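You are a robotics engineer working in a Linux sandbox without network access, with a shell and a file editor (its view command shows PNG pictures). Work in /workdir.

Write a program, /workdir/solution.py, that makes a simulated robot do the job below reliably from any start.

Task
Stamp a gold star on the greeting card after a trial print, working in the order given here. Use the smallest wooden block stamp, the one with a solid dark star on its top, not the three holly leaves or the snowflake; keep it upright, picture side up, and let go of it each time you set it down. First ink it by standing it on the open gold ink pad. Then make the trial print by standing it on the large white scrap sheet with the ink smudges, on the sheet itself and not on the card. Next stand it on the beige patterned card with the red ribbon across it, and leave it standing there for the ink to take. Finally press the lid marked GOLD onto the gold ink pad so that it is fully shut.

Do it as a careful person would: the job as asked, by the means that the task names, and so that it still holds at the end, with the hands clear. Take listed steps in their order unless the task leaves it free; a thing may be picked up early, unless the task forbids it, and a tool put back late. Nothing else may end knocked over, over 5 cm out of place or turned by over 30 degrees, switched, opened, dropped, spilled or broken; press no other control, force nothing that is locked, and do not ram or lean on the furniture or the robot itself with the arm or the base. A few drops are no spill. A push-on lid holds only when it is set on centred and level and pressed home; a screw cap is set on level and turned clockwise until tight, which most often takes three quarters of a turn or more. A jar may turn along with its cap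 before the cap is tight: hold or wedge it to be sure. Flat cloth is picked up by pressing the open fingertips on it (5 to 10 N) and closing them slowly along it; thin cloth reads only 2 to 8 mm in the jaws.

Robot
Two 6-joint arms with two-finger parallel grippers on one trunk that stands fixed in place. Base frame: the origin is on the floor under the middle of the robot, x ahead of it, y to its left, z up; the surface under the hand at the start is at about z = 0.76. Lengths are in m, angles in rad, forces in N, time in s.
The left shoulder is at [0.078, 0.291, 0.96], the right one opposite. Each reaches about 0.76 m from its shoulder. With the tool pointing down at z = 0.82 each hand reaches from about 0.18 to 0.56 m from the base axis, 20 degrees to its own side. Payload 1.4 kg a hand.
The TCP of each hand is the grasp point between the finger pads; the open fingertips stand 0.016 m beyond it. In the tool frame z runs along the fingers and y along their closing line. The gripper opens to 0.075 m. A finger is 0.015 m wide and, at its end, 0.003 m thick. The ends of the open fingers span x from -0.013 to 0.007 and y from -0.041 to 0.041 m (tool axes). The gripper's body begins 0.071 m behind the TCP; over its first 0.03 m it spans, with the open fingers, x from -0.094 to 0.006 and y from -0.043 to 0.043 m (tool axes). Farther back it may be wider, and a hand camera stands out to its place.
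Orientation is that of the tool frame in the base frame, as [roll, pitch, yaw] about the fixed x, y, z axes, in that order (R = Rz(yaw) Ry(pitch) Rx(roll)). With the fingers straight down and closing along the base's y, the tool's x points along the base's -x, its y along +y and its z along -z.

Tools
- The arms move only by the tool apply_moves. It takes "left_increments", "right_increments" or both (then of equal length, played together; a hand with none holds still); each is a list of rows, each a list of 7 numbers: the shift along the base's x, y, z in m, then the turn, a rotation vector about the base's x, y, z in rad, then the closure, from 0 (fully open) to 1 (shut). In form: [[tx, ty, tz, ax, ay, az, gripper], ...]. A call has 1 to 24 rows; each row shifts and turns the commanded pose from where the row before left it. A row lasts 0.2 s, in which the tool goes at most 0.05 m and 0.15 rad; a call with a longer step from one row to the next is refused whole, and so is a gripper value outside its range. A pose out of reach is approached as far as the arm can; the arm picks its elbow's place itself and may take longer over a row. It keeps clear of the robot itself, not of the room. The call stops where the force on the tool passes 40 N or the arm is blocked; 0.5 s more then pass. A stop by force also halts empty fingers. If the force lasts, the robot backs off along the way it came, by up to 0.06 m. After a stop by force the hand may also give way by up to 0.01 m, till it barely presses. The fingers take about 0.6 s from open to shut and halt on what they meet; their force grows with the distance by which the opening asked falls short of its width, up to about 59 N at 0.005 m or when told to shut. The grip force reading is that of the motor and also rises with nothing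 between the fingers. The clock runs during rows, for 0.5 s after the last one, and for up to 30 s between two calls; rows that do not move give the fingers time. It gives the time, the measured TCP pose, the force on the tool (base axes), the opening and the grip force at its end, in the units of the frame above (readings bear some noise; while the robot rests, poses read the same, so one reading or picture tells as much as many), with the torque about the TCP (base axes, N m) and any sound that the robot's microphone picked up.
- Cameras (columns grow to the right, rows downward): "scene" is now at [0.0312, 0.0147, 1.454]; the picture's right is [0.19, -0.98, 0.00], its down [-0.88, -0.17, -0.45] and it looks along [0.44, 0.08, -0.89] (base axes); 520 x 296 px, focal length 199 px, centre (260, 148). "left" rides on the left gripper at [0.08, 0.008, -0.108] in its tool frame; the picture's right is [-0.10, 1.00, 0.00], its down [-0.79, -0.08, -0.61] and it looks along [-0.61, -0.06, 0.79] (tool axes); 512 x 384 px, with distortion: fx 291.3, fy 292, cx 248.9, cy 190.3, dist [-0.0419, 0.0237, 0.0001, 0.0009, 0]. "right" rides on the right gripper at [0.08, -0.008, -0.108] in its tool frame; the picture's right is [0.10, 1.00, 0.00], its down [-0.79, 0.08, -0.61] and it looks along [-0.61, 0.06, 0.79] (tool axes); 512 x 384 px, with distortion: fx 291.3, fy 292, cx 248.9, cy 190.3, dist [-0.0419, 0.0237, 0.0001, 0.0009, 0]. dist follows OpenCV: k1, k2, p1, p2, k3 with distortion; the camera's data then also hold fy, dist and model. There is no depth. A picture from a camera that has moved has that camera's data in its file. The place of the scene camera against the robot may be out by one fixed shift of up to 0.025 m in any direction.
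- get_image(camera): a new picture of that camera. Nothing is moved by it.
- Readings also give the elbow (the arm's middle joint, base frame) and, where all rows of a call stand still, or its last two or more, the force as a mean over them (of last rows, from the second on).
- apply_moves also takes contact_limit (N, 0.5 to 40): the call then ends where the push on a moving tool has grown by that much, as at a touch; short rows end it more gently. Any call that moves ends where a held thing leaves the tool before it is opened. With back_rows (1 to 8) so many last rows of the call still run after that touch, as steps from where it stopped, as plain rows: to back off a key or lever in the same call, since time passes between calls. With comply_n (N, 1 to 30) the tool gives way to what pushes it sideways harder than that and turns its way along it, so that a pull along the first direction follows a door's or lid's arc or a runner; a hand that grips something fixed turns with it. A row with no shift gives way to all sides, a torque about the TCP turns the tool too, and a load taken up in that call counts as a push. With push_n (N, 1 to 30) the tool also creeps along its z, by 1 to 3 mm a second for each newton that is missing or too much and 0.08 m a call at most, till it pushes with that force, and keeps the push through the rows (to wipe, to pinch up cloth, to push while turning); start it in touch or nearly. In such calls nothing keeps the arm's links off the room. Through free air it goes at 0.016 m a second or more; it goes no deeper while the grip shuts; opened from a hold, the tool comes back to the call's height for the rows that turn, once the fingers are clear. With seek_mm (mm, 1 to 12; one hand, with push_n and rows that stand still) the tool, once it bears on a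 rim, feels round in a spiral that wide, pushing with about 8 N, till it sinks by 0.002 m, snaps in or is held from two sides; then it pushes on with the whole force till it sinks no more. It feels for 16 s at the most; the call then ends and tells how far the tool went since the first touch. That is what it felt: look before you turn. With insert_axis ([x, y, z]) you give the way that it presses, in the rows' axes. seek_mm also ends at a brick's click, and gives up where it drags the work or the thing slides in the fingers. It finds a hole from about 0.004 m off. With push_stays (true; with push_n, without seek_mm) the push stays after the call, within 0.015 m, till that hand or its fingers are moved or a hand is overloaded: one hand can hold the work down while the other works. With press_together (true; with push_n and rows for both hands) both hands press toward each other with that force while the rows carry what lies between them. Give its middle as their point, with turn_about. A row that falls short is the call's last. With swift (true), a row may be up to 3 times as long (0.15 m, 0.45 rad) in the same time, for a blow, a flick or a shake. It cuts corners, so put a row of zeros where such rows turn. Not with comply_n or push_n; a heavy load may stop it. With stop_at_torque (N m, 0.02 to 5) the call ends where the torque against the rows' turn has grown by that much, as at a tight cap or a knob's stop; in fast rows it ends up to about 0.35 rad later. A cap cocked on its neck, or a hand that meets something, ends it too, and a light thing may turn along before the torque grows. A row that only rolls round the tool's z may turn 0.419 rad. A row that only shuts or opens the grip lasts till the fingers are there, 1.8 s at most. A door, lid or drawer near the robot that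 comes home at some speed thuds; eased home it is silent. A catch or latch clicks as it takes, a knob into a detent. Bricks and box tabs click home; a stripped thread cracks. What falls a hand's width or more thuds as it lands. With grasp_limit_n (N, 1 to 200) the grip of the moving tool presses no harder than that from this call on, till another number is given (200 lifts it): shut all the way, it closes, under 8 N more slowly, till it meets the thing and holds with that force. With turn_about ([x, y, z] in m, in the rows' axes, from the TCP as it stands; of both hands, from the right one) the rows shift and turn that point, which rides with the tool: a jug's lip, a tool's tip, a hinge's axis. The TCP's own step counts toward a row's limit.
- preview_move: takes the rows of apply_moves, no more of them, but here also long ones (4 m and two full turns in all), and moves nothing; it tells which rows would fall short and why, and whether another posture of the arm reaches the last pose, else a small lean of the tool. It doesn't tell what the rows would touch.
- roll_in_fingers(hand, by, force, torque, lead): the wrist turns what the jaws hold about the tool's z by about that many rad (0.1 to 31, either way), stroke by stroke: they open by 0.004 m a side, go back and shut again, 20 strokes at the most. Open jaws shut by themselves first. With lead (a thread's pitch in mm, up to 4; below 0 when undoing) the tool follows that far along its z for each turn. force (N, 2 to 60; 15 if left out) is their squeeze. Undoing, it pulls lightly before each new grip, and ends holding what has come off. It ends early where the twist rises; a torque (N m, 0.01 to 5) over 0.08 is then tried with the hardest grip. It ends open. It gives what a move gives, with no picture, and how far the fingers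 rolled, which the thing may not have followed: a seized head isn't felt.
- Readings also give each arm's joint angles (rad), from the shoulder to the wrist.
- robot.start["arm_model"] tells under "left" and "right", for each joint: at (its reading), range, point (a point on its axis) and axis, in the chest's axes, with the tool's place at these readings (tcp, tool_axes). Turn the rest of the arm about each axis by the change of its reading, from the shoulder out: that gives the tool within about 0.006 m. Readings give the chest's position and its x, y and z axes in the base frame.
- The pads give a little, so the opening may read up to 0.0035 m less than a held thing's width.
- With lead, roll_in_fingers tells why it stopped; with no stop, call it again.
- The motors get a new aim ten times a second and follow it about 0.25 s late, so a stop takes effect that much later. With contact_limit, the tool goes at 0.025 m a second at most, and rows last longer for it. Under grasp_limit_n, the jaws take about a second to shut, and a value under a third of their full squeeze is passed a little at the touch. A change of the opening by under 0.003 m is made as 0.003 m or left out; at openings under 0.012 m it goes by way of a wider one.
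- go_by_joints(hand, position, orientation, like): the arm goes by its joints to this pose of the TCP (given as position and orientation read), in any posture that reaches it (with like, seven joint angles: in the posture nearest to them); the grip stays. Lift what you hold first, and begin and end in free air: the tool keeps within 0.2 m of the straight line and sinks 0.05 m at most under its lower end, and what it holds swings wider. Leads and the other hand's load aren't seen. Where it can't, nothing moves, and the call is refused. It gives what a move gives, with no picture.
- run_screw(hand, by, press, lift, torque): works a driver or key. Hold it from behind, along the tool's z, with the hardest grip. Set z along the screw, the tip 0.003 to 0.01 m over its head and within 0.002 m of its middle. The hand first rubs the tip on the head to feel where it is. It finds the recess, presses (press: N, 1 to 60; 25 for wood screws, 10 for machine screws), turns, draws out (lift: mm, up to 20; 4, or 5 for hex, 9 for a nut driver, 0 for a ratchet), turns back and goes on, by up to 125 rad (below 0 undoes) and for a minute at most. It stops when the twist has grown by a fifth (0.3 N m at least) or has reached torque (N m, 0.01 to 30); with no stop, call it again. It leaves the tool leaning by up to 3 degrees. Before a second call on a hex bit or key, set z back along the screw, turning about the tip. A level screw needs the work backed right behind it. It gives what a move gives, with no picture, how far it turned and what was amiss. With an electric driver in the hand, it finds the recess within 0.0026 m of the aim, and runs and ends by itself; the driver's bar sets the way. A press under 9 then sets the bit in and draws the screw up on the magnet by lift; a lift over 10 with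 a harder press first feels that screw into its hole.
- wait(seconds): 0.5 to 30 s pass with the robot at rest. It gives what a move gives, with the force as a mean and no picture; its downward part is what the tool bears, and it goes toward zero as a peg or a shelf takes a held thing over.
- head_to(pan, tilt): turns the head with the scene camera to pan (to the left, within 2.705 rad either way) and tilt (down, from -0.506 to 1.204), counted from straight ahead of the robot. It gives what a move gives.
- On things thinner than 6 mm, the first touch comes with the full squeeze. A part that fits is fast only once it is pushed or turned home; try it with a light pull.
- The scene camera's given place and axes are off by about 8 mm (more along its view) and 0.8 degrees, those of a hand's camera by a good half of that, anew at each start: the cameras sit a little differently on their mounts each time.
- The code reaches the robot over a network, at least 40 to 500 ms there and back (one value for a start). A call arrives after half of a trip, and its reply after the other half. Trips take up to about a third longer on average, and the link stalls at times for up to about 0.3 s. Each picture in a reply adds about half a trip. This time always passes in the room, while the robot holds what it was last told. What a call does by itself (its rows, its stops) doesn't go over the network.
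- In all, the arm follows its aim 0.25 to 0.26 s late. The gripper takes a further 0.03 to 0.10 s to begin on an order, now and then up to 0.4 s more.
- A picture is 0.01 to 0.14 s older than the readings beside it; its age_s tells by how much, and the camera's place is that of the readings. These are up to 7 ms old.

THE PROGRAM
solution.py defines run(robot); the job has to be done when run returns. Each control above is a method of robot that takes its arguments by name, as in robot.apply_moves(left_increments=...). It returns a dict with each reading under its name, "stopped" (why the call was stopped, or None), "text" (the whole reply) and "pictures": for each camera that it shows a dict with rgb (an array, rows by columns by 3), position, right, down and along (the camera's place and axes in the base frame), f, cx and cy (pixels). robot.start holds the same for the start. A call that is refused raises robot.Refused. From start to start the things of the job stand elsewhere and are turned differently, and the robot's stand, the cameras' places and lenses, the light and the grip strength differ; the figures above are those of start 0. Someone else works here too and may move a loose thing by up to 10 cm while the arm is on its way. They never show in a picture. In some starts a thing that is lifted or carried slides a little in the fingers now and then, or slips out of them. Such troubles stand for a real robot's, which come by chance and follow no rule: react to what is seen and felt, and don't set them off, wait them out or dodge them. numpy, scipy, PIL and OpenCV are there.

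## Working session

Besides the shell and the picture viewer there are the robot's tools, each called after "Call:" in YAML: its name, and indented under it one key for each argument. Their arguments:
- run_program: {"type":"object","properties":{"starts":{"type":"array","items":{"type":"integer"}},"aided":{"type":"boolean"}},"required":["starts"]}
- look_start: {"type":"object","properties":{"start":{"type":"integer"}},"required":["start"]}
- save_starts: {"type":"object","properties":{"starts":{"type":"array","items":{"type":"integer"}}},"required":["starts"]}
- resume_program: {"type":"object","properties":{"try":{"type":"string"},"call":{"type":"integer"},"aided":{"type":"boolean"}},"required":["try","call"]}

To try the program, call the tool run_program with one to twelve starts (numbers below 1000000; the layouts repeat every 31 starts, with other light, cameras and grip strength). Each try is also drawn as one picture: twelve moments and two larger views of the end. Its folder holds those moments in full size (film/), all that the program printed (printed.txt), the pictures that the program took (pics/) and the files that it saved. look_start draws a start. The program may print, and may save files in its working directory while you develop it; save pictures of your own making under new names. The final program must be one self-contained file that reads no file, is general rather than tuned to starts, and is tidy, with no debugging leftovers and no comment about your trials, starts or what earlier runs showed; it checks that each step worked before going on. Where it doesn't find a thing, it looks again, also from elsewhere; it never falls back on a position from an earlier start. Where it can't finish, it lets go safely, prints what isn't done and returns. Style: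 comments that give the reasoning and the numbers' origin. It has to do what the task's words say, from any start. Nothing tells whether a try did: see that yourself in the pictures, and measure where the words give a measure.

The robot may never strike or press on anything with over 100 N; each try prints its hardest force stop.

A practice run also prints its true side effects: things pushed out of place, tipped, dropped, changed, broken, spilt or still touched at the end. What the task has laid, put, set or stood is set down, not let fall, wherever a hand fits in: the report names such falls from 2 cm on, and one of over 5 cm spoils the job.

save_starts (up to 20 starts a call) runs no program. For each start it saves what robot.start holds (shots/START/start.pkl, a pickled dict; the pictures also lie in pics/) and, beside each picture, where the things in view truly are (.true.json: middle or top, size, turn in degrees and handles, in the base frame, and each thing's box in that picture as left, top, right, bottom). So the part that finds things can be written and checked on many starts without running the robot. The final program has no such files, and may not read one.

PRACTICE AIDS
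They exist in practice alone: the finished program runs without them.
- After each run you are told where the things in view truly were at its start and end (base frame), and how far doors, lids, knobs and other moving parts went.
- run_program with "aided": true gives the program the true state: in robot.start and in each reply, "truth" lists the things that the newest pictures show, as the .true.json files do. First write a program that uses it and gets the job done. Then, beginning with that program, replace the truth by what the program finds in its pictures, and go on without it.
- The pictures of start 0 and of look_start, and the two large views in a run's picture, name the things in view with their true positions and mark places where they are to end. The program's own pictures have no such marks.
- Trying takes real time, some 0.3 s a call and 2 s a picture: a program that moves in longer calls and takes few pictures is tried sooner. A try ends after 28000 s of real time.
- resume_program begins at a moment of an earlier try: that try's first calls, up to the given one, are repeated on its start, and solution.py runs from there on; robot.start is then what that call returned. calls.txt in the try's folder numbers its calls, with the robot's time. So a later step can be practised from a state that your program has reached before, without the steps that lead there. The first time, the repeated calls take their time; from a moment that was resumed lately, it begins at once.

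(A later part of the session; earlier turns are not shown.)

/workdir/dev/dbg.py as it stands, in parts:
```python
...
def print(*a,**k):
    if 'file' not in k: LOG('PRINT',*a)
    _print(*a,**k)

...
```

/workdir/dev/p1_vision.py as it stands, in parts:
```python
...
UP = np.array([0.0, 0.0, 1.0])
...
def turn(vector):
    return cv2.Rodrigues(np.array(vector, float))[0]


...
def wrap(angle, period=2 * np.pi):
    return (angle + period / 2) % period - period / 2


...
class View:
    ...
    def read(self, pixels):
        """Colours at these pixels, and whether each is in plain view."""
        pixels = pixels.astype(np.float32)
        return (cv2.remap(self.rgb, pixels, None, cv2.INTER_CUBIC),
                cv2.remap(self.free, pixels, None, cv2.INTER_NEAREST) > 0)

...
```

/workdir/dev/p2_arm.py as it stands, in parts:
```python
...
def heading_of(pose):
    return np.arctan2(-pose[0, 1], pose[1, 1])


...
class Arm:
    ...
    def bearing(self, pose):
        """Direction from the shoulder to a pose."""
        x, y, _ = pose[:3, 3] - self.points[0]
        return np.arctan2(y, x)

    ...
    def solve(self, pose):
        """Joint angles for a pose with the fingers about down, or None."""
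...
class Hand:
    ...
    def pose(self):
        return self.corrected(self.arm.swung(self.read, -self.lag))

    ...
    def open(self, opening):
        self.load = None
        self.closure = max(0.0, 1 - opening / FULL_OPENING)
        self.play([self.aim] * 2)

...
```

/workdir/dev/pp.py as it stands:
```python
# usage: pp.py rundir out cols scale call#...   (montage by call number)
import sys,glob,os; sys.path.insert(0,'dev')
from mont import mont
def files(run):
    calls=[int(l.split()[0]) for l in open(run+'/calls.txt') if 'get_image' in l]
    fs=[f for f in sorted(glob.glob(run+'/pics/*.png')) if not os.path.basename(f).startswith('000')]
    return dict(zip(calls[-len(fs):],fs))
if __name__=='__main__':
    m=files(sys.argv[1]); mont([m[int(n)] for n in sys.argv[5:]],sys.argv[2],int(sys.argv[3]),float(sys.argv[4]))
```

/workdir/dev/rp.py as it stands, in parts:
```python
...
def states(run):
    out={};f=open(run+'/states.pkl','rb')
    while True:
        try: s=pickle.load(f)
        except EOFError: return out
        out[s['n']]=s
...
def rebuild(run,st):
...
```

```bash
cd /workdir && cat > dev/t_lay.py <<'E'
import glob
exec(open('dev/rp.py').read())
for run in sorted(sum((glob.glob(a) for a in sys.argv[1:]),[])):
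    S=states(run);ns=sorted(S)
    for a,b in zip(ns,ns[1:]):
        A,B=S[a],S[b]
        if A['load']=='lid' and A['wanted']==['pad'] and A['ok'] and not B['load'] and B['wanted']==['lid'] and b-a<9:
            ja,_=rebuild(run,A);jb,_=rebuild(run,B)
            R=turn(UP*-heading_of(jb.hand.pose));pad=A['after']['pad']
            blind=R@((jb.hand.pose@A['hold2'])-pad)[:3,3]*1000
            seen=R@(B['after']['lid']-pad)[:3,3]*1000
            T=B['truth'];tr=R@(np.array(T['gold ink pad lid']['centre'])-T['gold ink pad']['centre'])*1000 if T else np.zeros(3)
            qa,qb=ja.hand.arm.solve(A['read']),ja.hand.arm.solve(B['read'])
            print(run[5:].ljust(12),'read',blind.round(1),'seen',seen[:2].round(1),'true',tr[:2].round(1),'hd-br %.0f'%np.degrees(wrap(heading_of(jb.hand.pose)-jb.hand.arm.bearing(B['read']))),'dq',((qb-qa)*1000).round(0),'lag %.0f %.0f'%(A.get('lag',0)*1000,B.get('lag',0)*1000))
E
python3 dev/t_lay.py 'runs/03[6789]_*'
```

```text
036_start2   read [-0.4  1.2 11.7] seen [0.  0.5] true [0. 0.] hd-br 44 dq [ -7.  12.  47. -61. -10. -14.] lag 0 0
036_start24  read [-0.   0.3 12.5] seen [0.6 0.6] true [0.1 1. ] hd-br 68 dq [-18.  15.  52. -58.  -3. -18.] lag 0 0
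036_start5   read [ 3.2 -1.3 12.5] seen [ 3.  -1.5] true [ 3. -2.] hd-br 34 dq [ -18.  -25.  138. -119.   -1.  -19.] lag 0 0
036_start8   read [ 0.8 -0.2 12.1] seen [ 1.1 -0. ] true [2. 2.] hd-br 64 dq [ -4.  20.  41. -66.  -1.  -5.] lag 0 0
037_start0   read [ 2.1 -0.3 12.7] seen [2.9 0. ] true [ 5.  -0.6] hd-br 66 dq [-29.  -7.  92. -93.  -1. -29.] lag 0 0
037_start1   read [ 4.3  0.6 13.6] seen [4.8 0.5] true [ 5.4 -0.3] hd-br 2 dq [   1.   -9.  103. -113.    2.    4.] lag 0 0
037_start10  read [ 1.8 -0.2 11.8] seen [ 1.8 -0.1] true [0. 0.] hd-br 43 dq [-16.   0.  78. -82.  -5. -15.] lag 0 0
037_start11  read [ 1.4  1.1 10. ] seen [ 0.9 -0.3] true [0. 0.] hd-br 63 dq [ -4.  27.  50. -72.   2.  -7.] lag 0 0
037_start3   read [ 1.8  1.2 11.6] seen [1.9 1.4] true [3.8 4.2] hd-br 54 dq [ -26.  -21.  131. -103.   -0.  -35.] lag 0 0
037_start4   read [ 2.  -1.2  9.1] seen [ 3.1 -0.8] true [ 4.9 -4.1] hd-br -39 dq [   6.    2.   99. -102.   -0.    7.] lag 0 0
037_start4   read [ 2.7  0.7 14. ] seen [3.  0.1] true [ 3.4 -1.2] hd-br -43 dq [ 13.   5.  68. -79.   2.  17.] lag 0 0
037_start6   read [ 2.   0.8 11.1] seen [0.1 0.7] true [0. 0.] hd-br -31 dq [ -0.  27.  43. -73.   1.   6.] lag 0 0
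038_start12  read [ 0.9  0.8 12.2] seen [-0.1  0.2] true [0. 0.] hd-br 61 dq [-26.  -7.  93. -85.  -1. -23.] lag -2 -1
038_start13  read [ 1.8  0.8 11.3] seen [0.8 0. ] true [0. 0.] hd-br 76 dq [-40.  -5.  90. -89.  -1. -38.] lag 0 -1
038_start14  read [ 1.3 -1.  12. ] seen [ 0.9 -0. ] true [0. 0.] hd-br -40 dq [  8.  16.  60. -79.   1.   8.] lag -2 0
038_start16  read [ 1.8  0.2 10.9] seen [0.9 0.4] true [-0.9  0.5] hd-br 89 dq [-46.  38.  29. -59.  -3. -50.] lag 0 2
038_start17  read [ 1.6  0.9 12.4] seen [1.7 1. ] true [2.5 2. ] hd-br 45 dq [ -20.  -26.  136. -105.    2.  -21.] lag 2 -2
038_start18  read [ 2.2 -0.4 11.6] seen [ 3.3 -1.2] true [ 4.1 -0.6] hd-br 63 dq [-26.   3.  86. -78.  -2. -26.] lag 2 1
038_start19  read [-72.3  48.6 100.5] seen [-39.6 112.1] true [-44.  108.5] hd-br -0 dq [  81. -107. -105.  163.   31. -497.] lag 2 -2
038_start19  read [-28.4 121.3 101.5] seen [-24.2 121.3] true [-24.2 115.5] hd-br 0 dq [ 258.   -2. -278.  228.   30. -497.] lag 2 -2
038_start19  read [-23.2 120.9 100.8] seen [-16.5 117.2] true [-24.2 115.5] hd-br 0 dq [ 252.  -10. -294.  231.   21. -493.] lag 2 -2
038_start19  read [ 2.1  0.5 12.4] seen [2.9 1.4] true [3.3 3.8] hd-br -28 dq [  18.  -33.  150. -116.   -1.   19.] lag 2 0
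038_start7   read [ 1.5  0.1 12.3] seen [1.7 0.1] true [2.  1.1] hd-br 55 dq [-12.  18.  57. -70.  -3.  -8.] lag 2 -2
039_start19  read [  0.7 122.7 107.9] seen [ -9.3 122.5] true [-16.9 122. ] hd-br 0 dq [ 230.  142. -528.  382.    5. -545.] lag 2 -2
039_start19  read [ 4.4  1.9 14.2] seen [4.2 2.5] true [5.2 3.7] hd-br -28 dq [   8.  -22.  113. -114.   -5.    9.] lag 2 0
039_start20  read [ 2.2 -1.4 11.3] seen [ 2.4 -1.4] true [ 2.9 -0.8] hd-br -105 dq [ 42.  36.   8. -50.   1.  43.] lag 2 2
039_start21  read [ 4.8 -0.8 15.6] seen [ 4.1 -0.2] true [ 4.9 -1. ] hd-br 22 dq [  -3.   -8.   88. -104.   -6.   -9.] lag -2 2
039_start23  read [ 2.5  0.1 12.4] seen [ 2.7 -0.3] true [ 3.  -2.9] hd-br -9 dq [   3.  -33.  148. -128.   -2.    7.] lag 0 1
039_start25  read [ 0.8  0.5 11.1] seen [0.2 0.9] true [0. 0.] hd-br 65 dq [-24.  -8. 102. -95.   5. -25.] lag -2 -2
039_start26  read [ 0.6  0.5 11.1] seen [-0.5  0.1] true [-0.7 -0.7] hd-br 19 dq [-10.  -7. 107. -98.  -5. -14.] lag -2 -2
039_start27  read [ 3.2  2.2 14.2] seen [3.  2.9] true [3.3 3.7] hd-br -45 dq [ 11.  -4.  86. -95.   3.  17.] lag 2 -2
039_start28  read [-0.7 -0.2 11.1] seen [-0.8 -0.3] true [-0.5 -0.9] hd-br 6 dq [ -4. -11. 116. -98.  -2.  -5.] lag -2 -2
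```

```bash
cd /workdir; wc -l dev/p1_vision.py dev/p2_arm.py dev/p3_job.py dev/dbg.py; cat dev/build.sh
```

```text
  568 dev/p1_vision.py
  322 dev/p2_arm.py
  523 dev/p3_job.py
   88 dev/dbg.py
 1501 total
#!/bin/bash
# usage: build.sh parts...
cd /workdir; cat dev/p1_vision.py dev/p2_arm.py "$@" > solution.py; python3 -c "import ast;ast.parse(open('solution.py').read())"
```

```bash
cd /workdir; cat dev/p2_arm.py
```

```text
# ---------------------------------------------------------------- the arms

TIPS = np.array([0.002, 0.0, 0.016])  # middle between the fingertips' ends, in the tool frame
# The joints are springs with friction. Both sets of figures come from how far the joints trail
# their aims: under a known load (N m per rad), and while they turn freely (rad).
STIFFNESS = np.array([80, 80, 80, 10, 10, 10])
FRICTION = np.array([0.003, 0.011, 0.008, 0.005, 0.006, 0.006])
# The shoulder's upright joint bears no weight, so its gear's play shows: when it reverses, the
# pictures stand still for the first 0.004 rad of its reading.
PLAY = 0.002
STRAIGHT_ELBOW = 0.24  # the elbow's reading where the arm model is stretched out
HIGH = 0.21            # over the table; its tallest thing, the embossing machine, is 0.18 high


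class Trouble(Exception):
    """A step didn't go as it should; it is begun anew from a fresh look."""


class OutOfSight(Trouble):
    """A thing isn't where the last look had it."""


class OutOfReach(Trouble):
    """An arm can't get to a pose, or is held up on the way."""


class Defeat(Exception):
    """The job can't be finished."""


def stance(tips, heading, lean):
    """The tool's pose with its fingertips at this place. The camera looks along `heading`, and
    `lean` tips the fingers from straight down toward it, which adds to the reach."""
    return frame(turn(UP * heading) @ turn([0, -lean, 0]) @ np.diag([-1, 1, -1]), tips) @ shift(*-TIPS)


def corner_drop(lean):
    """How much lower than its middle a fingertip's end reaches when leaning; it is 11 mm wide."""
    return 0.0055 * abs(np.sin(lean))


def heading_of(pose):
    return np.arctan2(-pose[0, 1], pose[1, 1])


def tilt_of(pose):
    return np.arccos(np.clip(pose[2, 2], -1, 1))


def between(a, b):
    """The shift and the turn, in the base's axes, that lead from one pose to another."""
    return np.r_[(b - a)[:3, 3], turn_of(b[:3, :3] @ a[:3, :3].T)]


def moved(pose, by):
    return frame(turn(by[3:]) @ pose[:3, :3], pose[:3, 3] + by[:3])


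def raised(pose, by):
    return shift(0, 0, by) @ pose


def joint_step(jacobian, way):
    return np.linalg.solve(jacobian.T @ jacobian + 1e-5 * np.eye(6), jacobian.T @ way)


class Arm:
    """Kinematics from the robot's own arm model, to tell beforehand what is in easy reach."""

    def __init__(self, model, chest):
        self.joints = [i for i, (low, high) in enumerate(model["range"]) if high > low]
        self.at, self.range, self.points, self.axes = (
            np.array(model[key])[self.joints] for key in ("at", "range", "point", "axis"))
        self.points += chest
        self.tool = frame(Rotation.from_matrix(np.transpose(model["tool_axes"])).as_matrix(),
                          np.add(model["tcp"], chest))
        self.range[2, 0] = STRAIGHT_ELBOW  # it is not to bend the other way

    def forward(self, angles):
        """The tool's pose and its Jacobian."""
        pose, points, axes = np.eye(4), [], []
        for point, axis, angle in zip(self.points, self.axes, angles - self.at):
            points.append(apply(pose, point))
            axes.append(pose[:3, :3] @ axis)
            pose = pose @ frame(turn(axis * angle), point) @ shift(*-point)
        pose = pose @ self.tool
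        return pose, np.hstack([np.cross(axes, pose[:3, 3] - points), axes]).T

    def bearing(self, pose):
        """Direction from the shoulder to a pose."""
        x, y, _ = pose[:3, 3] - self.points[0]
        return np.arctan2(y, x)

    def swung(self, pose, angle):
        """A pose turned about the shoulder's upright axis."""
        return upright(self.points[0], angle) @ shift(*-self.points[0]) @ pose

    def solve(self, pose):
        """Joint angles for a pose with the fingers about down, or None."""
        bearing = self.bearing(pose)
        angles = np.array([bearing, 0.7, 1.4, 1.1, np.pi / 2, wrap(bearing - heading_of(pose))])
        for _ in range(25):
            here, jacobian = self.forward(angles)
            off = between(here, pose)
            if np.linalg.norm(off) < 2e-4:
                return angles
            step = joint_step(jacobian, off)
            angles = np.clip(angles + step * min(1, 0.5 / np.abs(step).max()), *self.range.T)
        return None

    def ease(self, pose):
        """1 where all joints are well off their ends, 0 at an end, -1 out of reach. A nearly
        straight elbow moves the tool poorly, so it needs more margin than the others."""
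        angles = self.solve(pose)
        if angles is None:
            return -1.0
        margins = np.abs(angles[:, None] - self.range).min(1) / [0.15, 0.15, 0.8, 0.1, 0.15, 0.3]
        return min(1.0, margins.min())


class Hand:
    """One arm with its gripper and camera. `pose` is the tool's read pose, corrected by the
    shoulder's play and by the tilt and height that the camera last measured over the table."""

    def __init__(self, robot, side):
        self.robot, self.side = robot, side
        self.arm = Arm(robot.start["arm_model"][side], robot.start["chest position"])
        self.closure = 0.0
        self.sag = np.zeros(3)  # a turn in axes that swing with the arm, as the joints' errors do
        self.drop = 0.0
        self.lag = 0.0          # of the arm behind the shoulder's reading, within its play
        self.gauged = self.parked = False
        self.snaps = 0                # heard while this hand moved
        self.load = self.hold = None  # the thing in the fingers and its pose in the tool frame
        self.angles = self.arm.at
        self.note(robot.start)
        self.aim = self.read          # the commanded pose
        picture = robot.start["pictures"][side]
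        axes = Rotation.from_matrix(np.c_[picture["right"], picture["down"], picture["along"]])
        self.mount = inv(self.read) @ frame(axes.as_matrix(), picture["position"])
        self.top_ray = np.array([0, -picture["cy"] / picture["fy"], 1])  # in the camera's frame

    def note(self, reply):
        matrix = Rotation.from_euler("xyz", reply[self.side + "_orientation"]).as_matrix()
        self.read = frame(matrix, reply[self.side + "_position"])
        angles = np.array(reply[self.side + "_joint angles"])[self.arm.joints]
        self.angles, self.lag = angles, np.clip(self.lag + angles[0] - self.angles[0], -PLAY, PLAY)
        self.opening = reply[self.side + "_width"]
        self.snaps += "snap" in reply.get("text", "")

    def corrected(self, pose, sign=1):
        sag = turn(UP * self.arm.bearing(pose)) @ self.sag
        return frame(turn(sign * sag) @ pose[:3, :3], pose[:3, 3] - sign * self.drop * UP)

    @property
    def pose(self):
        return self.corrected(self.arm.swung(self.read, -self.lag))

    @property
    def camera(self):
        return self.pose @ self.mount

    def ease(self, pose):
        return self.arm.ease(self.corrected(pose, -1))

    def view(self):
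        picture = self.robot.get_image(camera=self.side)["pictures"][self.side]
        return View(picture).without_fingers(self.mount, self.opening)

    def gauge(self, pose):
        """Correct tilt and height by a thing that lies on the table (its pose in the camera's frame)."""
        off = np.cross((self.camera @ pose)[:3, 2], UP)
        self.sag = self.sag + turn(UP * -self.arm.bearing(self.read)) @ off
        self.drop += (self.camera @ pose)[2, 3] - TABLE_Z
        self.gauged |= np.linalg.norm(pose[:3, 3]) < 0.27  # from farther off it may be degrees out

    def expecting(self, foot, tilt_doubt=0.015, height_doubt=0.004):
        """A prior for fits: the thing stands upright with its foot at this height. Between two
        looks the gauge goes off by under a degree; the raw readings are off by up to six."""
        if not self.gauged:
            tilt_doubt, height_doubt = max(tilt_doubt, 0.07), 0.015
        up, over = self.camera[2, :3], self.camera[2, 3] - foot
        return lambda pose: np.r_[(pose[:3, 2] - up) / tilt_doubt, (over + up @ pose[:3, 3]) / height_doubt]

    def play(self, aims, **options):
        """Lead the commanded pose through these poses, within the limits on rows and calls."""
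        rows = []
        for before, after in zip([self.aim, *aims], aims):
            way = between(before, after)
            parts = 1 + int(max(np.linalg.norm(way[:3]) / 0.048, np.linalg.norm(way[3:]) / 0.145))
            rows += [[*map(float, way / parts), self.closure]] * parts
        for first in range(0, len(rows), 24):
            try:
                reply = self.robot.apply_moves(**{self.side + "_increments": rows[first:first + 24]}, **options)
            except self.robot.Refused as refusal:
                raise Trouble(f"a move was refused: {refusal}")
            self.note(reply)
            if reply["stopped"] or "out of reach" in reply["text"]:
                self.aim = self.read
                if self.load and "held thing left" in reply["text"]:
                    raise Trouble(f"{self.load.name} has slipped out of the fingers")
                raise OutOfReach(f"the {self.side} arm fell short: {reply['stopped'] or 'out of reach'}")
        self.aim = aims[-1]

    def open(self, opening):
        self.load = None
        self.closure = max(0.0, 1 - opening / FULL_OPENING)
        self.play([self.aim] * 2)

    def shut(self, force):
        self.closure = 1.0
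        self.play([self.aim] * 3, grasp_limit_n=force)

    def holds(self):
        """Whether the fingers stand at the load's width; the pads give by up to 3.5 mm."""
        return abs(self.opening + 0.001 - 2 * self.load.half[1]) < 0.004

    def press(self, force, drift):
        """Push down with the fingertips, by 1 N more each second, till this force or a snap, then
        ease off. Each joint is aimed as far past its place as its share of the load will bend it,
        so the tips neither slide nor lean; only over the first 3 N they move aside by `drift`."""
        start, angles, snaps = self.aim, self.angles, self.snaps
        pose, jacobian = self.arm.forward(angles)
        bend = jacobian.T @ np.r_[-UP, np.cross(pose[:3, :3] @ TIPS, -UP)] / STIFFNESS  # for 1 N

        def bear(forces):
            bent = (between(pose, self.arm.forward(angles + bend * each)[0]) for each in forces)
            self.play([shift(*drift * min(1, each / 3)) @ moved(start, by) for each, by in zip(forces, bent)])

        for forces in np.array_split(np.arange(0, force, 0.25), np.ceil(force / 4)):
            bear(forces)
            if self.snaps > snaps:
                break
        bear(np.linspace(forces[-1], 0, 2 + int(forces[-1] / 2)))

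    def sink(self, height):
        """Creep straight down till the fingertips are at this z. The aim moves only by what is
        missing, so the hand may fall short, but it never overshoots into what it is to touch."""
        for _ in range(3):
            left = apply(self.pose, TIPS)[2] - height
            if left > 0.001:
                self.play([raised(self.aim, -by) for by in np.linspace(0, left, 2 + int(left / 0.001))[1:]])

    def land(self):
        """Creep on down till the load bears, which shows in that the hand no longer follows its
        aim, and ease off. The last 6 mm of aim press with 2 to 5 N."""
        for _ in range(8):
            height = self.read[2, 3]
            self.play([raised(self.aim, -by) for by in np.linspace(0.0015, 0.006, 4)])
            if height - self.read[2, 3] < 0.002:
                self.play([self.read])
                return
        raise Trouble(f"nothing is under {self.load.name}")

    def path(self, goal, pace):
        """Poses from the read one straight to the goal, easing in and out. The heading goes round
        the way that the wrist allows: never through 'toward the shoulder'."""
        bearing, start = self.arm.bearing, self.read
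        swing = np.diff([bearing(p) + wrap(heading_of(p) - bearing(p)) for p in (start, goal)])[0]
        rest = turn_of(turn(UP * -swing) @ goal[:3, :3] @ start[:3, :3].T)
        way = goal[:3, 3] - start[:3, 3]
        count = int(max(np.linalg.norm(way) / pace, (abs(swing) + np.linalg.norm(rest)) / 0.08)) + 2
        return [frame(turn(UP * swing * share) @ turn(rest * share) @ start[:3, :3], start[:3, 3] + way * share)
                for share in (1 - np.cos(np.linspace(0, np.pi, count + 1))) / 2]

    def glide(self, target, pace=0.025):
        """Move straight to a pose, `pace` a row. Each joint that has to turn is aimed ahead by what
        its friction takes; without that, a joint that reverses leaves the tool a centimetre off."""
        lag = np.clip(self.lag + 3 * (self.arm.bearing(target) - self.arm.bearing(self.pose)), -PLAY, PLAY)
        poses = self.path(self.arm.swung(self.corrected(target, -1), lag), pace)
        angles, aims = self.angles, []
        for before, pose in zip(poses, poses[1:]):
            jacobian = self.arm.forward(angles)[1]
            step = joint_step(jacobian, between(before, pose))
            angles = np.clip(angles + step, *self.arm.range.T)
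            aims.append(moved(pose, jacobian @ (FRICTION * np.clip(step * len(poses) / 0.006, -1, 1))))
        self.play(aims)
        # A steady sag is learnt bit by bit, so that leaning on something can't wind the aim up.
        limit = np.repeat([0.004, 0.02], 3)
        self.aim = moved(self.aim, -0.3 * np.clip(between(self.read, poses[-1]), -limit, limit))

    def rise(self, height):
        """Lift the fingertips straight up till they are at least this high over the table. At the
        edge of its reach the hand leans outward for that."""
        for _ in range(3):
            short = TABLE_Z + height - apply(self.pose, TIPS)[2]
            if short < 0.005:
                return
            tips = raised(self.pose, short) @ shift(*TIPS)
            axis = np.cross(toward(self.arm.bearing(tips)), UP)
            targets = [moved(tips, np.r_[0, 0, 0, lean * axis]) @ shift(*-TIPS) for lean in np.arange(0, 0.3, 0.04)]
            self.glide(next((pose for pose in targets if self.ease(pose) > 0.3), targets[0]), 0.012)

    def swing_to(self, angle):
        """Go to 0.2 m from the shoulder, high over all things, this far outward of straight ahead."""
        shoulder = self.arm.points[0] * [1, 1, 0]
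        heading = angle * np.sign(shoulder[1])
        self.glide(stance(shoulder + 0.2 * toward(heading) + (TABLE_Z + HIGH) * UP, heading, 0))

    def park(self):
        """Out to its own side, where the other arm can reach across without meeting it."""
        if not self.parked:
            self.rise(0.08)
            self.swing_to(0.0)
            self.swing_to(0.9)
            self.parked = True

    def unpark(self):
        if self.parked:
            self.swing_to(0.0)
            self.parked = False

    def over(self, place, height, swing=0.0):
        """A pose in reach from which the camera has this place in the clear part of its picture."""
        bearing = self.arm.bearing(frame(place=place))
        for back, lean in itertools.product(np.arange(0, 0.3, 0.02), (0.0, 0.2, 0.35)):
            pose = stance([*(place - back * toward(bearing))[:2], TABLE_Z + height], bearing + swing, lean)
            if self.ease(pose) > 0.5:
                return pose
        return None
```

```bash
cd /workdir; sed -n 1,270p dev/p3_job.py
```

```text
# ---------------------------------------------------------------- the job

CARRY = 0.038      # height of a carried thing's foot: 14 mm over the other stamps, and no higher
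LEANS = (0.0, 0.15, 0.3, 0.42, 0.52, -0.15, -0.3)
ATTEMPTS = 8


class Grip(NamedTuple):
    hand: Hand
    heading: float
    lean: float
    forward: float  # of the thing's middle from the fingertips

    def on(self, thing, pose):
        """The tool's pose on the thing in this pose: square to it, nearest to the heading."""
        heading = self.heading + wrap(yaw_of(pose) - self.heading, thing.grip_period)
        tips = apply(pose, [0, 0, thing.grip_height + corner_drop(self.lean)]) - self.forward * toward(heading)
        return stance(tips, heading, self.lean)

    def peek(self, thing):
        """The shift that shows the pad's near end past a held lid, which else hides it: the
        sponge's edge comes midway between the lid and the top of the picture."""
        if not isinstance(thing, Lid):
            return np.eye(4)
        gap = CARRY - Pad.height  # x is counted from the lid's middle here, z from the sponge
        camera = stance([-self.forward, 0, gap + thing.grip_height], 0, self.lean) @ self.hand.mount
        eye = camera[:3, 3]
        rays = camera[:3, :3] @ self.hand.top_ray, [-thing.half[0], 0, gap] - eye
        midway = np.mean([eye[0] - eye[2] * ray[0] / ray[2] for ray in rays])
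        return shift(*toward(self.heading) * (-Pad.sponge[0] - midway))

    def resembles(self, other):
        return (self.hand is other.hand and self.forward == other.forward
                and abs(wrap(self.heading - other.heading, np.pi)) < 0.5)


class Job:
    def __init__(self, robot):
        self.robot = robot
        self.hands = self.right, self.left = Hand(robot, "right"), Hand(robot, "left")
        self.hand = self.right  # the one at work; the other is parked
        self.stamp, self.pad, self.lid, self.card, self.blank = Stamp(), Pad(), Lid(), Card(), Blank()
        self.on_table = [self.lid, self.pad, self.card]  # these can gauge a hand
        self.grip = None    # the one last planned
        self.failed = []    # grips that went wrong in this step
        self.homes = {}     # where each thing last stood well, to put it back
        self.presses = 0    # tries to shut the lid since it was laid on

    # ------------------------------------------------------------ looking

    def ground(self, place):
        """Height of what a stamp at this place stands on."""
        return TABLE_Z + max([0.0] + [thing.height for thing in self.on_table if thing.covers(place)])

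    def look(self, *wanted):
        """Take a picture and bring all that it shows up to date; wanted things that aren't where
        they were are searched for in it. True if all of these were found."""
        hand = self.hand
        view = hand.view()
        if hand.load:
            self.check_load(view)
            view = view.without(inv(hand.mount) @ hand.hold, hand.load.corners())
        beside = view
        if self.stamp.pose is not None and hand.load is not self.stamp:
            beside = view.without(inv(hand.camera) @ self.stamp.pose, self.stamp.corners())
        # The nearest thing gauges the hand best, and the rest are then fitted with that gauge.
        flat = sorted((self.lid, self.pad, self.card),
                      key=lambda thing: 1.0 if thing.pose is None else apart(thing.pose, hand.pose))
        found = []
        for thing in flat + [self.stamp]:
            if thing is not hand.load and self.sight(view if thing is self.stamp else beside, thing,
                                                     thing in wanted, may_gauge=not found):
                found.append(thing)
        if self.blank in wanted and self.sight_blank(beside):
            found.append(self.blank)
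        return all(thing in found for thing in wanted)

    def sight(self, view, thing, search, may_gauge):
        hand = self.hand
        guesses = []
        if thing.pose is not None and thing.share_in(view, inv(hand.camera) @ thing.pose) > (0.08 if search else 0.6):
            guesses = [thing.pose]
        if search:
            guesses = itertools.chain(guesses, thing.guesses(view, hand.camera, TABLE_Z))
        for guess in guesses:
            if thing is self.stamp:
                prior = hand.expecting(self.ground(guess[:3, 3]), 0.008, 0.002)
            elif thing in self.on_table:
                prior = hand.expecting(TABLE_Z)
            else:
                prior = hand.expecting(guess[2, 3], 0.1, 0.01)
            pose = thing.fit(view, inv(hand.camera) @ guess, prior, expected=search and guess is thing.pose)
            # From farther than 0.45 m a pixel is too coarse to tell the things apart.
            if pose is None or np.linalg.norm(pose[:3, 3]) > 0.45:
                continue
            if may_gauge and thing in self.on_table and thing.share_in(view, pose) > 0.6:
                hand.gauge(pose)
            thing.pose = hand.camera @ pose
            return True
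        return False

    def sight_blank(self, view):
        """Choose the place for the trial print that both arms reach best; on the way there, keep
        to it while it is still good."""
        hand, blank, others = self.hand, self.blank, (self.lid, self.pad, self.card)
        if hand.load:
            points, room, shown = blank.survey(view, hand.camera, blank.pose[:3, 3], others)
            cost = np.linalg.norm(points - blank.pose[:3, 3], axis=2)
            good = (room > 0.034) & (shown > 0.25) & (cost < 0.025)  # the stamp's corners reach 23 mm
        if not hand.load or not good.any():
            points, room, shown = blank.survey(view, hand.camera, self.card.pose[:3, 3], others)
            cost = np.max([np.linalg.norm(points - each.arm.points[0], axis=2) for each in self.hands], 0)
            good = (room > 0.044) & (shown > 0.9)
        if good.any():
            blank.pose = frame(place=points[good][np.argmin(cost[good])])
        return good.any()

    def check_load(self, view):
        """See how the thing sits in the fingers: it can slide down and swing between the pads,
        but not twist."""
        hand = self.hand

        def prior(pose):
            hold = hand.mount @ pose
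            return np.r_[(hand.pose @ (hold - hand.hold))[:3, 3] / [*[hand.load.grip_doubt] * 2, 0.005],
                         turn_of(hold[:3, :3] @ hand.hold[:3, :3].T) / [0.02, 0.06, 0.02]]

        if not hand.holds():
            raise Trouble(f"{hand.load.name} isn't in the fingers")
        pose = hand.load.fit(view, inv(hand.mount) @ hand.hold, prior, expected=True)
        if pose is not None:
            hand.hold = hand.mount @ pose
        hand.load.pose = hand.pose @ hand.hold

    def travel(self, hand, target):
        """Bring an empty hand to a pose over the table, the other one out of its way."""
        if hand is not self.hand:
            self.hand.park()
        self.hand = hand
        hand.unpark()
        hand.rise(0.06)
        hand.glide(target)

    def vantages(self, hand, thing):
        """Where to look from: over the thing's last place, then all over the table with both hands."""
        if thing is self.blank:  # the sheet lies under the card; look at its near part first
            back = toward(hand.arm.bearing(self.card.pose))
            for distance in (0.18, 0.08):
                yield hand, hand.over(self.card.pose[:3, 3] - distance * back, 0.18)
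        elif thing.pose is not None:
            for height, swing in ((0.11, 0.0), (0.18, 0.0), (0.15, 0.9), (0.15, -0.9)):
                yield hand, hand.over(thing.pose[:3, 3], height, swing)
        for swing in (0.0, 0.8):
            for x, y in ((0.34, -0.12), (0.46, -0.14), (0.36, 0.08), (0.48, 0.0), (0.32, -0.25), (0.46, -0.25)):
                yield self.right, self.right.over(np.array([x, y, TABLE_Z]), 0.19, swing)
            for x, y in ((0.34, 0.18), (0.46, 0.16), (0.36, -0.04), (0.48, 0.04)):
                yield self.left, self.left.over(np.array([x, y, TABLE_Z]), 0.19, -swing)

    def find(self, thing, hand):
        if thing is self.blank and self.card.pose is None:
            self.find(self.card, hand)
        for hand, pose in self.vantages(hand, thing):
            if pose is None:
                continue
            try:
                self.travel(hand, pose)
            except OutOfReach:
                continue
            unknown = [other for other in (*self.on_table, self.stamp) if other.pose is None]
            if unknown:
                self.look(*unknown)
            if self.look(thing):
                return
        raise Defeat(f"{thing.name} was not found")

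    # ------------------------------------------------------------ carrying

    def seat(self, thing, place, yaw):
        """The thing's pose when set down; only the lid has to be square to its place."""
        if thing is self.lid and place is self.pad:
            yaw += wrap(yaw_of(place.pose) - yaw, np.pi)
            return upright(apply(place.pose, [0, 0, place.ledge]), yaw)
        return upright(apply(place.pose, [0, 0, place.height]), yaw)

    def crowding(self, thing, pose):
        """How far the open fingertips in this pose are from having 6 mm of room, from 0 to 1."""
        tips = np.array([[x, y * (thing.grip_opening / 2 + 0.002), 0.016] for x in (-0.01, 0.006) for y in (-1, 1)])
        others = [other for other in (self.lid, self.pad, self.stamp)
                  if other is not thing and not other.covers(thing.pose[:3, 3])]
        return np.mean([any(other.covers(apply(pose, tips), margin).any() for other in others)
                        for margin in (0.0, 0.002, 0.004, 0.006)])

    def plan(self, thing, place):
        """The grip that takes the thing and sets it on its place with most ease, at both ends."""
        def merit(grip, pose):
            arm, tool = grip.hand.arm, grip.on(thing, pose)
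            ease = min(map(grip.hand.ease, (tool, grip.peek(thing) @ raised(tool, 0.045))))
            return ease - 0.1 * abs(wrap(grip.heading - arm.bearing(tool))) if ease > 0.1 else -np.inf

        plans = []
        for hand, lean, forward in itertools.product(self.hands, LEANS, thing.grip_places):
            takings = [Grip(hand, heading, lean, forward)
                       for heading in yaw_of(thing.pose) + np.arange(0, 6.2, thing.grip_period)]
            taking_merit, taking = max(((merit(grip, thing.pose) - 2 * self.crowding(thing, grip.on(thing, thing.pose))
                                         - sum(map(grip.resembles, self.failed)), grip) for grip in takings),
                                       key=lambda pair: pair[0])
            if taking_merit == -np.inf:
                continue
            for swing in (-1.5, 0.0, 1.5):
                seat = self.seat(thing, place, hand.arm.bearing(place.pose) + swing)
                setting = taking._replace(heading=yaw_of(seat))
                cost = 0.5 * abs(lean) + 15 * abs(forward - thing.grip_places[0]) + 0.1 * (hand is not self.hand)
                plans.append((taking_merit + merit(setting, seat) - cost, taking, setting))
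        best = max(plans, key=lambda plan: plan[0], default=[-np.inf])
        if best[0] == -np.inf:
            raise Trouble(f"no hand reaches both {thing.name} and {place.name}")
        self.grip = best[1]
        return best[1:]

    def close_in(self, thing, aim, height, tolerance, watch=True):
        """Glide to `height` over the tool pose that `aim` gives, looking at the thing after each
        move, until it is that near: the joints' friction leaves each move a millimetre or two off."""
        hand, held_up = self.hand, 0
        for slack in np.linspace(1, 2.2, 11):
            target = raised(aim(), height)
            if hand.ease(target) < 0.05:
                raise OutOfReach(f"{thing.name} is out of reach for this grip")
            hand.glide(target, 0.012)
            if watch and not self.look(thing):
                raise OutOfSight(f"{thing.name} is no longer where it was")
            target = raised(aim(), height)
            off = apply(target, TIPS) - apply(hand.pose, TIPS)
            twist = np.linalg.norm(between(hand.pose, target)[3:])
            if max(np.hypot(*off[:2]) / tolerance, abs(off[2]) / (0.002 + height / 6),
                   twist / (0.015 + 5 * tolerance)) < slack:
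                return
            if np.hypot(*off[:2]) > 0.015 and tolerance < 0.005:
                raise OutOfSight(f"{thing.name} has been moved")
            held_up = held_up + 1 if off[2] < -0.006 else 0
            if held_up == 3:
                raise OutOfReach(f"something is in the way at {thing.name}")
        raise Trouble(f"the hand didn't settle at {thing.name}")

    def approach(self, thing, grip):
        """Bring the open fingers to just over the thing."""
        self.travel(grip.hand, raised(grip.on(thing, thing.pose), 0.06))
        grip.hand.open(thing.grip_opening)
        for height, tolerance in ((0.05, 0.008), (0.022, 0.002)):
            self.close_in(thing, lambda: grip.on(thing, thing.pose), height, tolerance)

    def take(self, thing, grip):
        hand = grip.hand

        def aim():
            return grip.on(thing, thing.pose)

        self.approach(thing, grip)
        self.failed.append(grip)  # till it has proved good
        self.close_in(thing, aim, 0.0, 0.003, watch=False)  # from so low its top is seen too flat
        if not (thing is self.lid and self.lid_is_raised()):
            self.homes[thing] = thing.pose
        hand.shut(25)
        # The pads centre the thing and turn it square; along them it stays where it stood.
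        hand.load, hand.hold = thing, inv(aim()) @ thing.pose
        hand.hold[[0, 2], 3] = (inv(hand.pose) @ thing.pose)[[0, 2], 3]
        self.look()
        self.failed.pop()
        self.lift()
```

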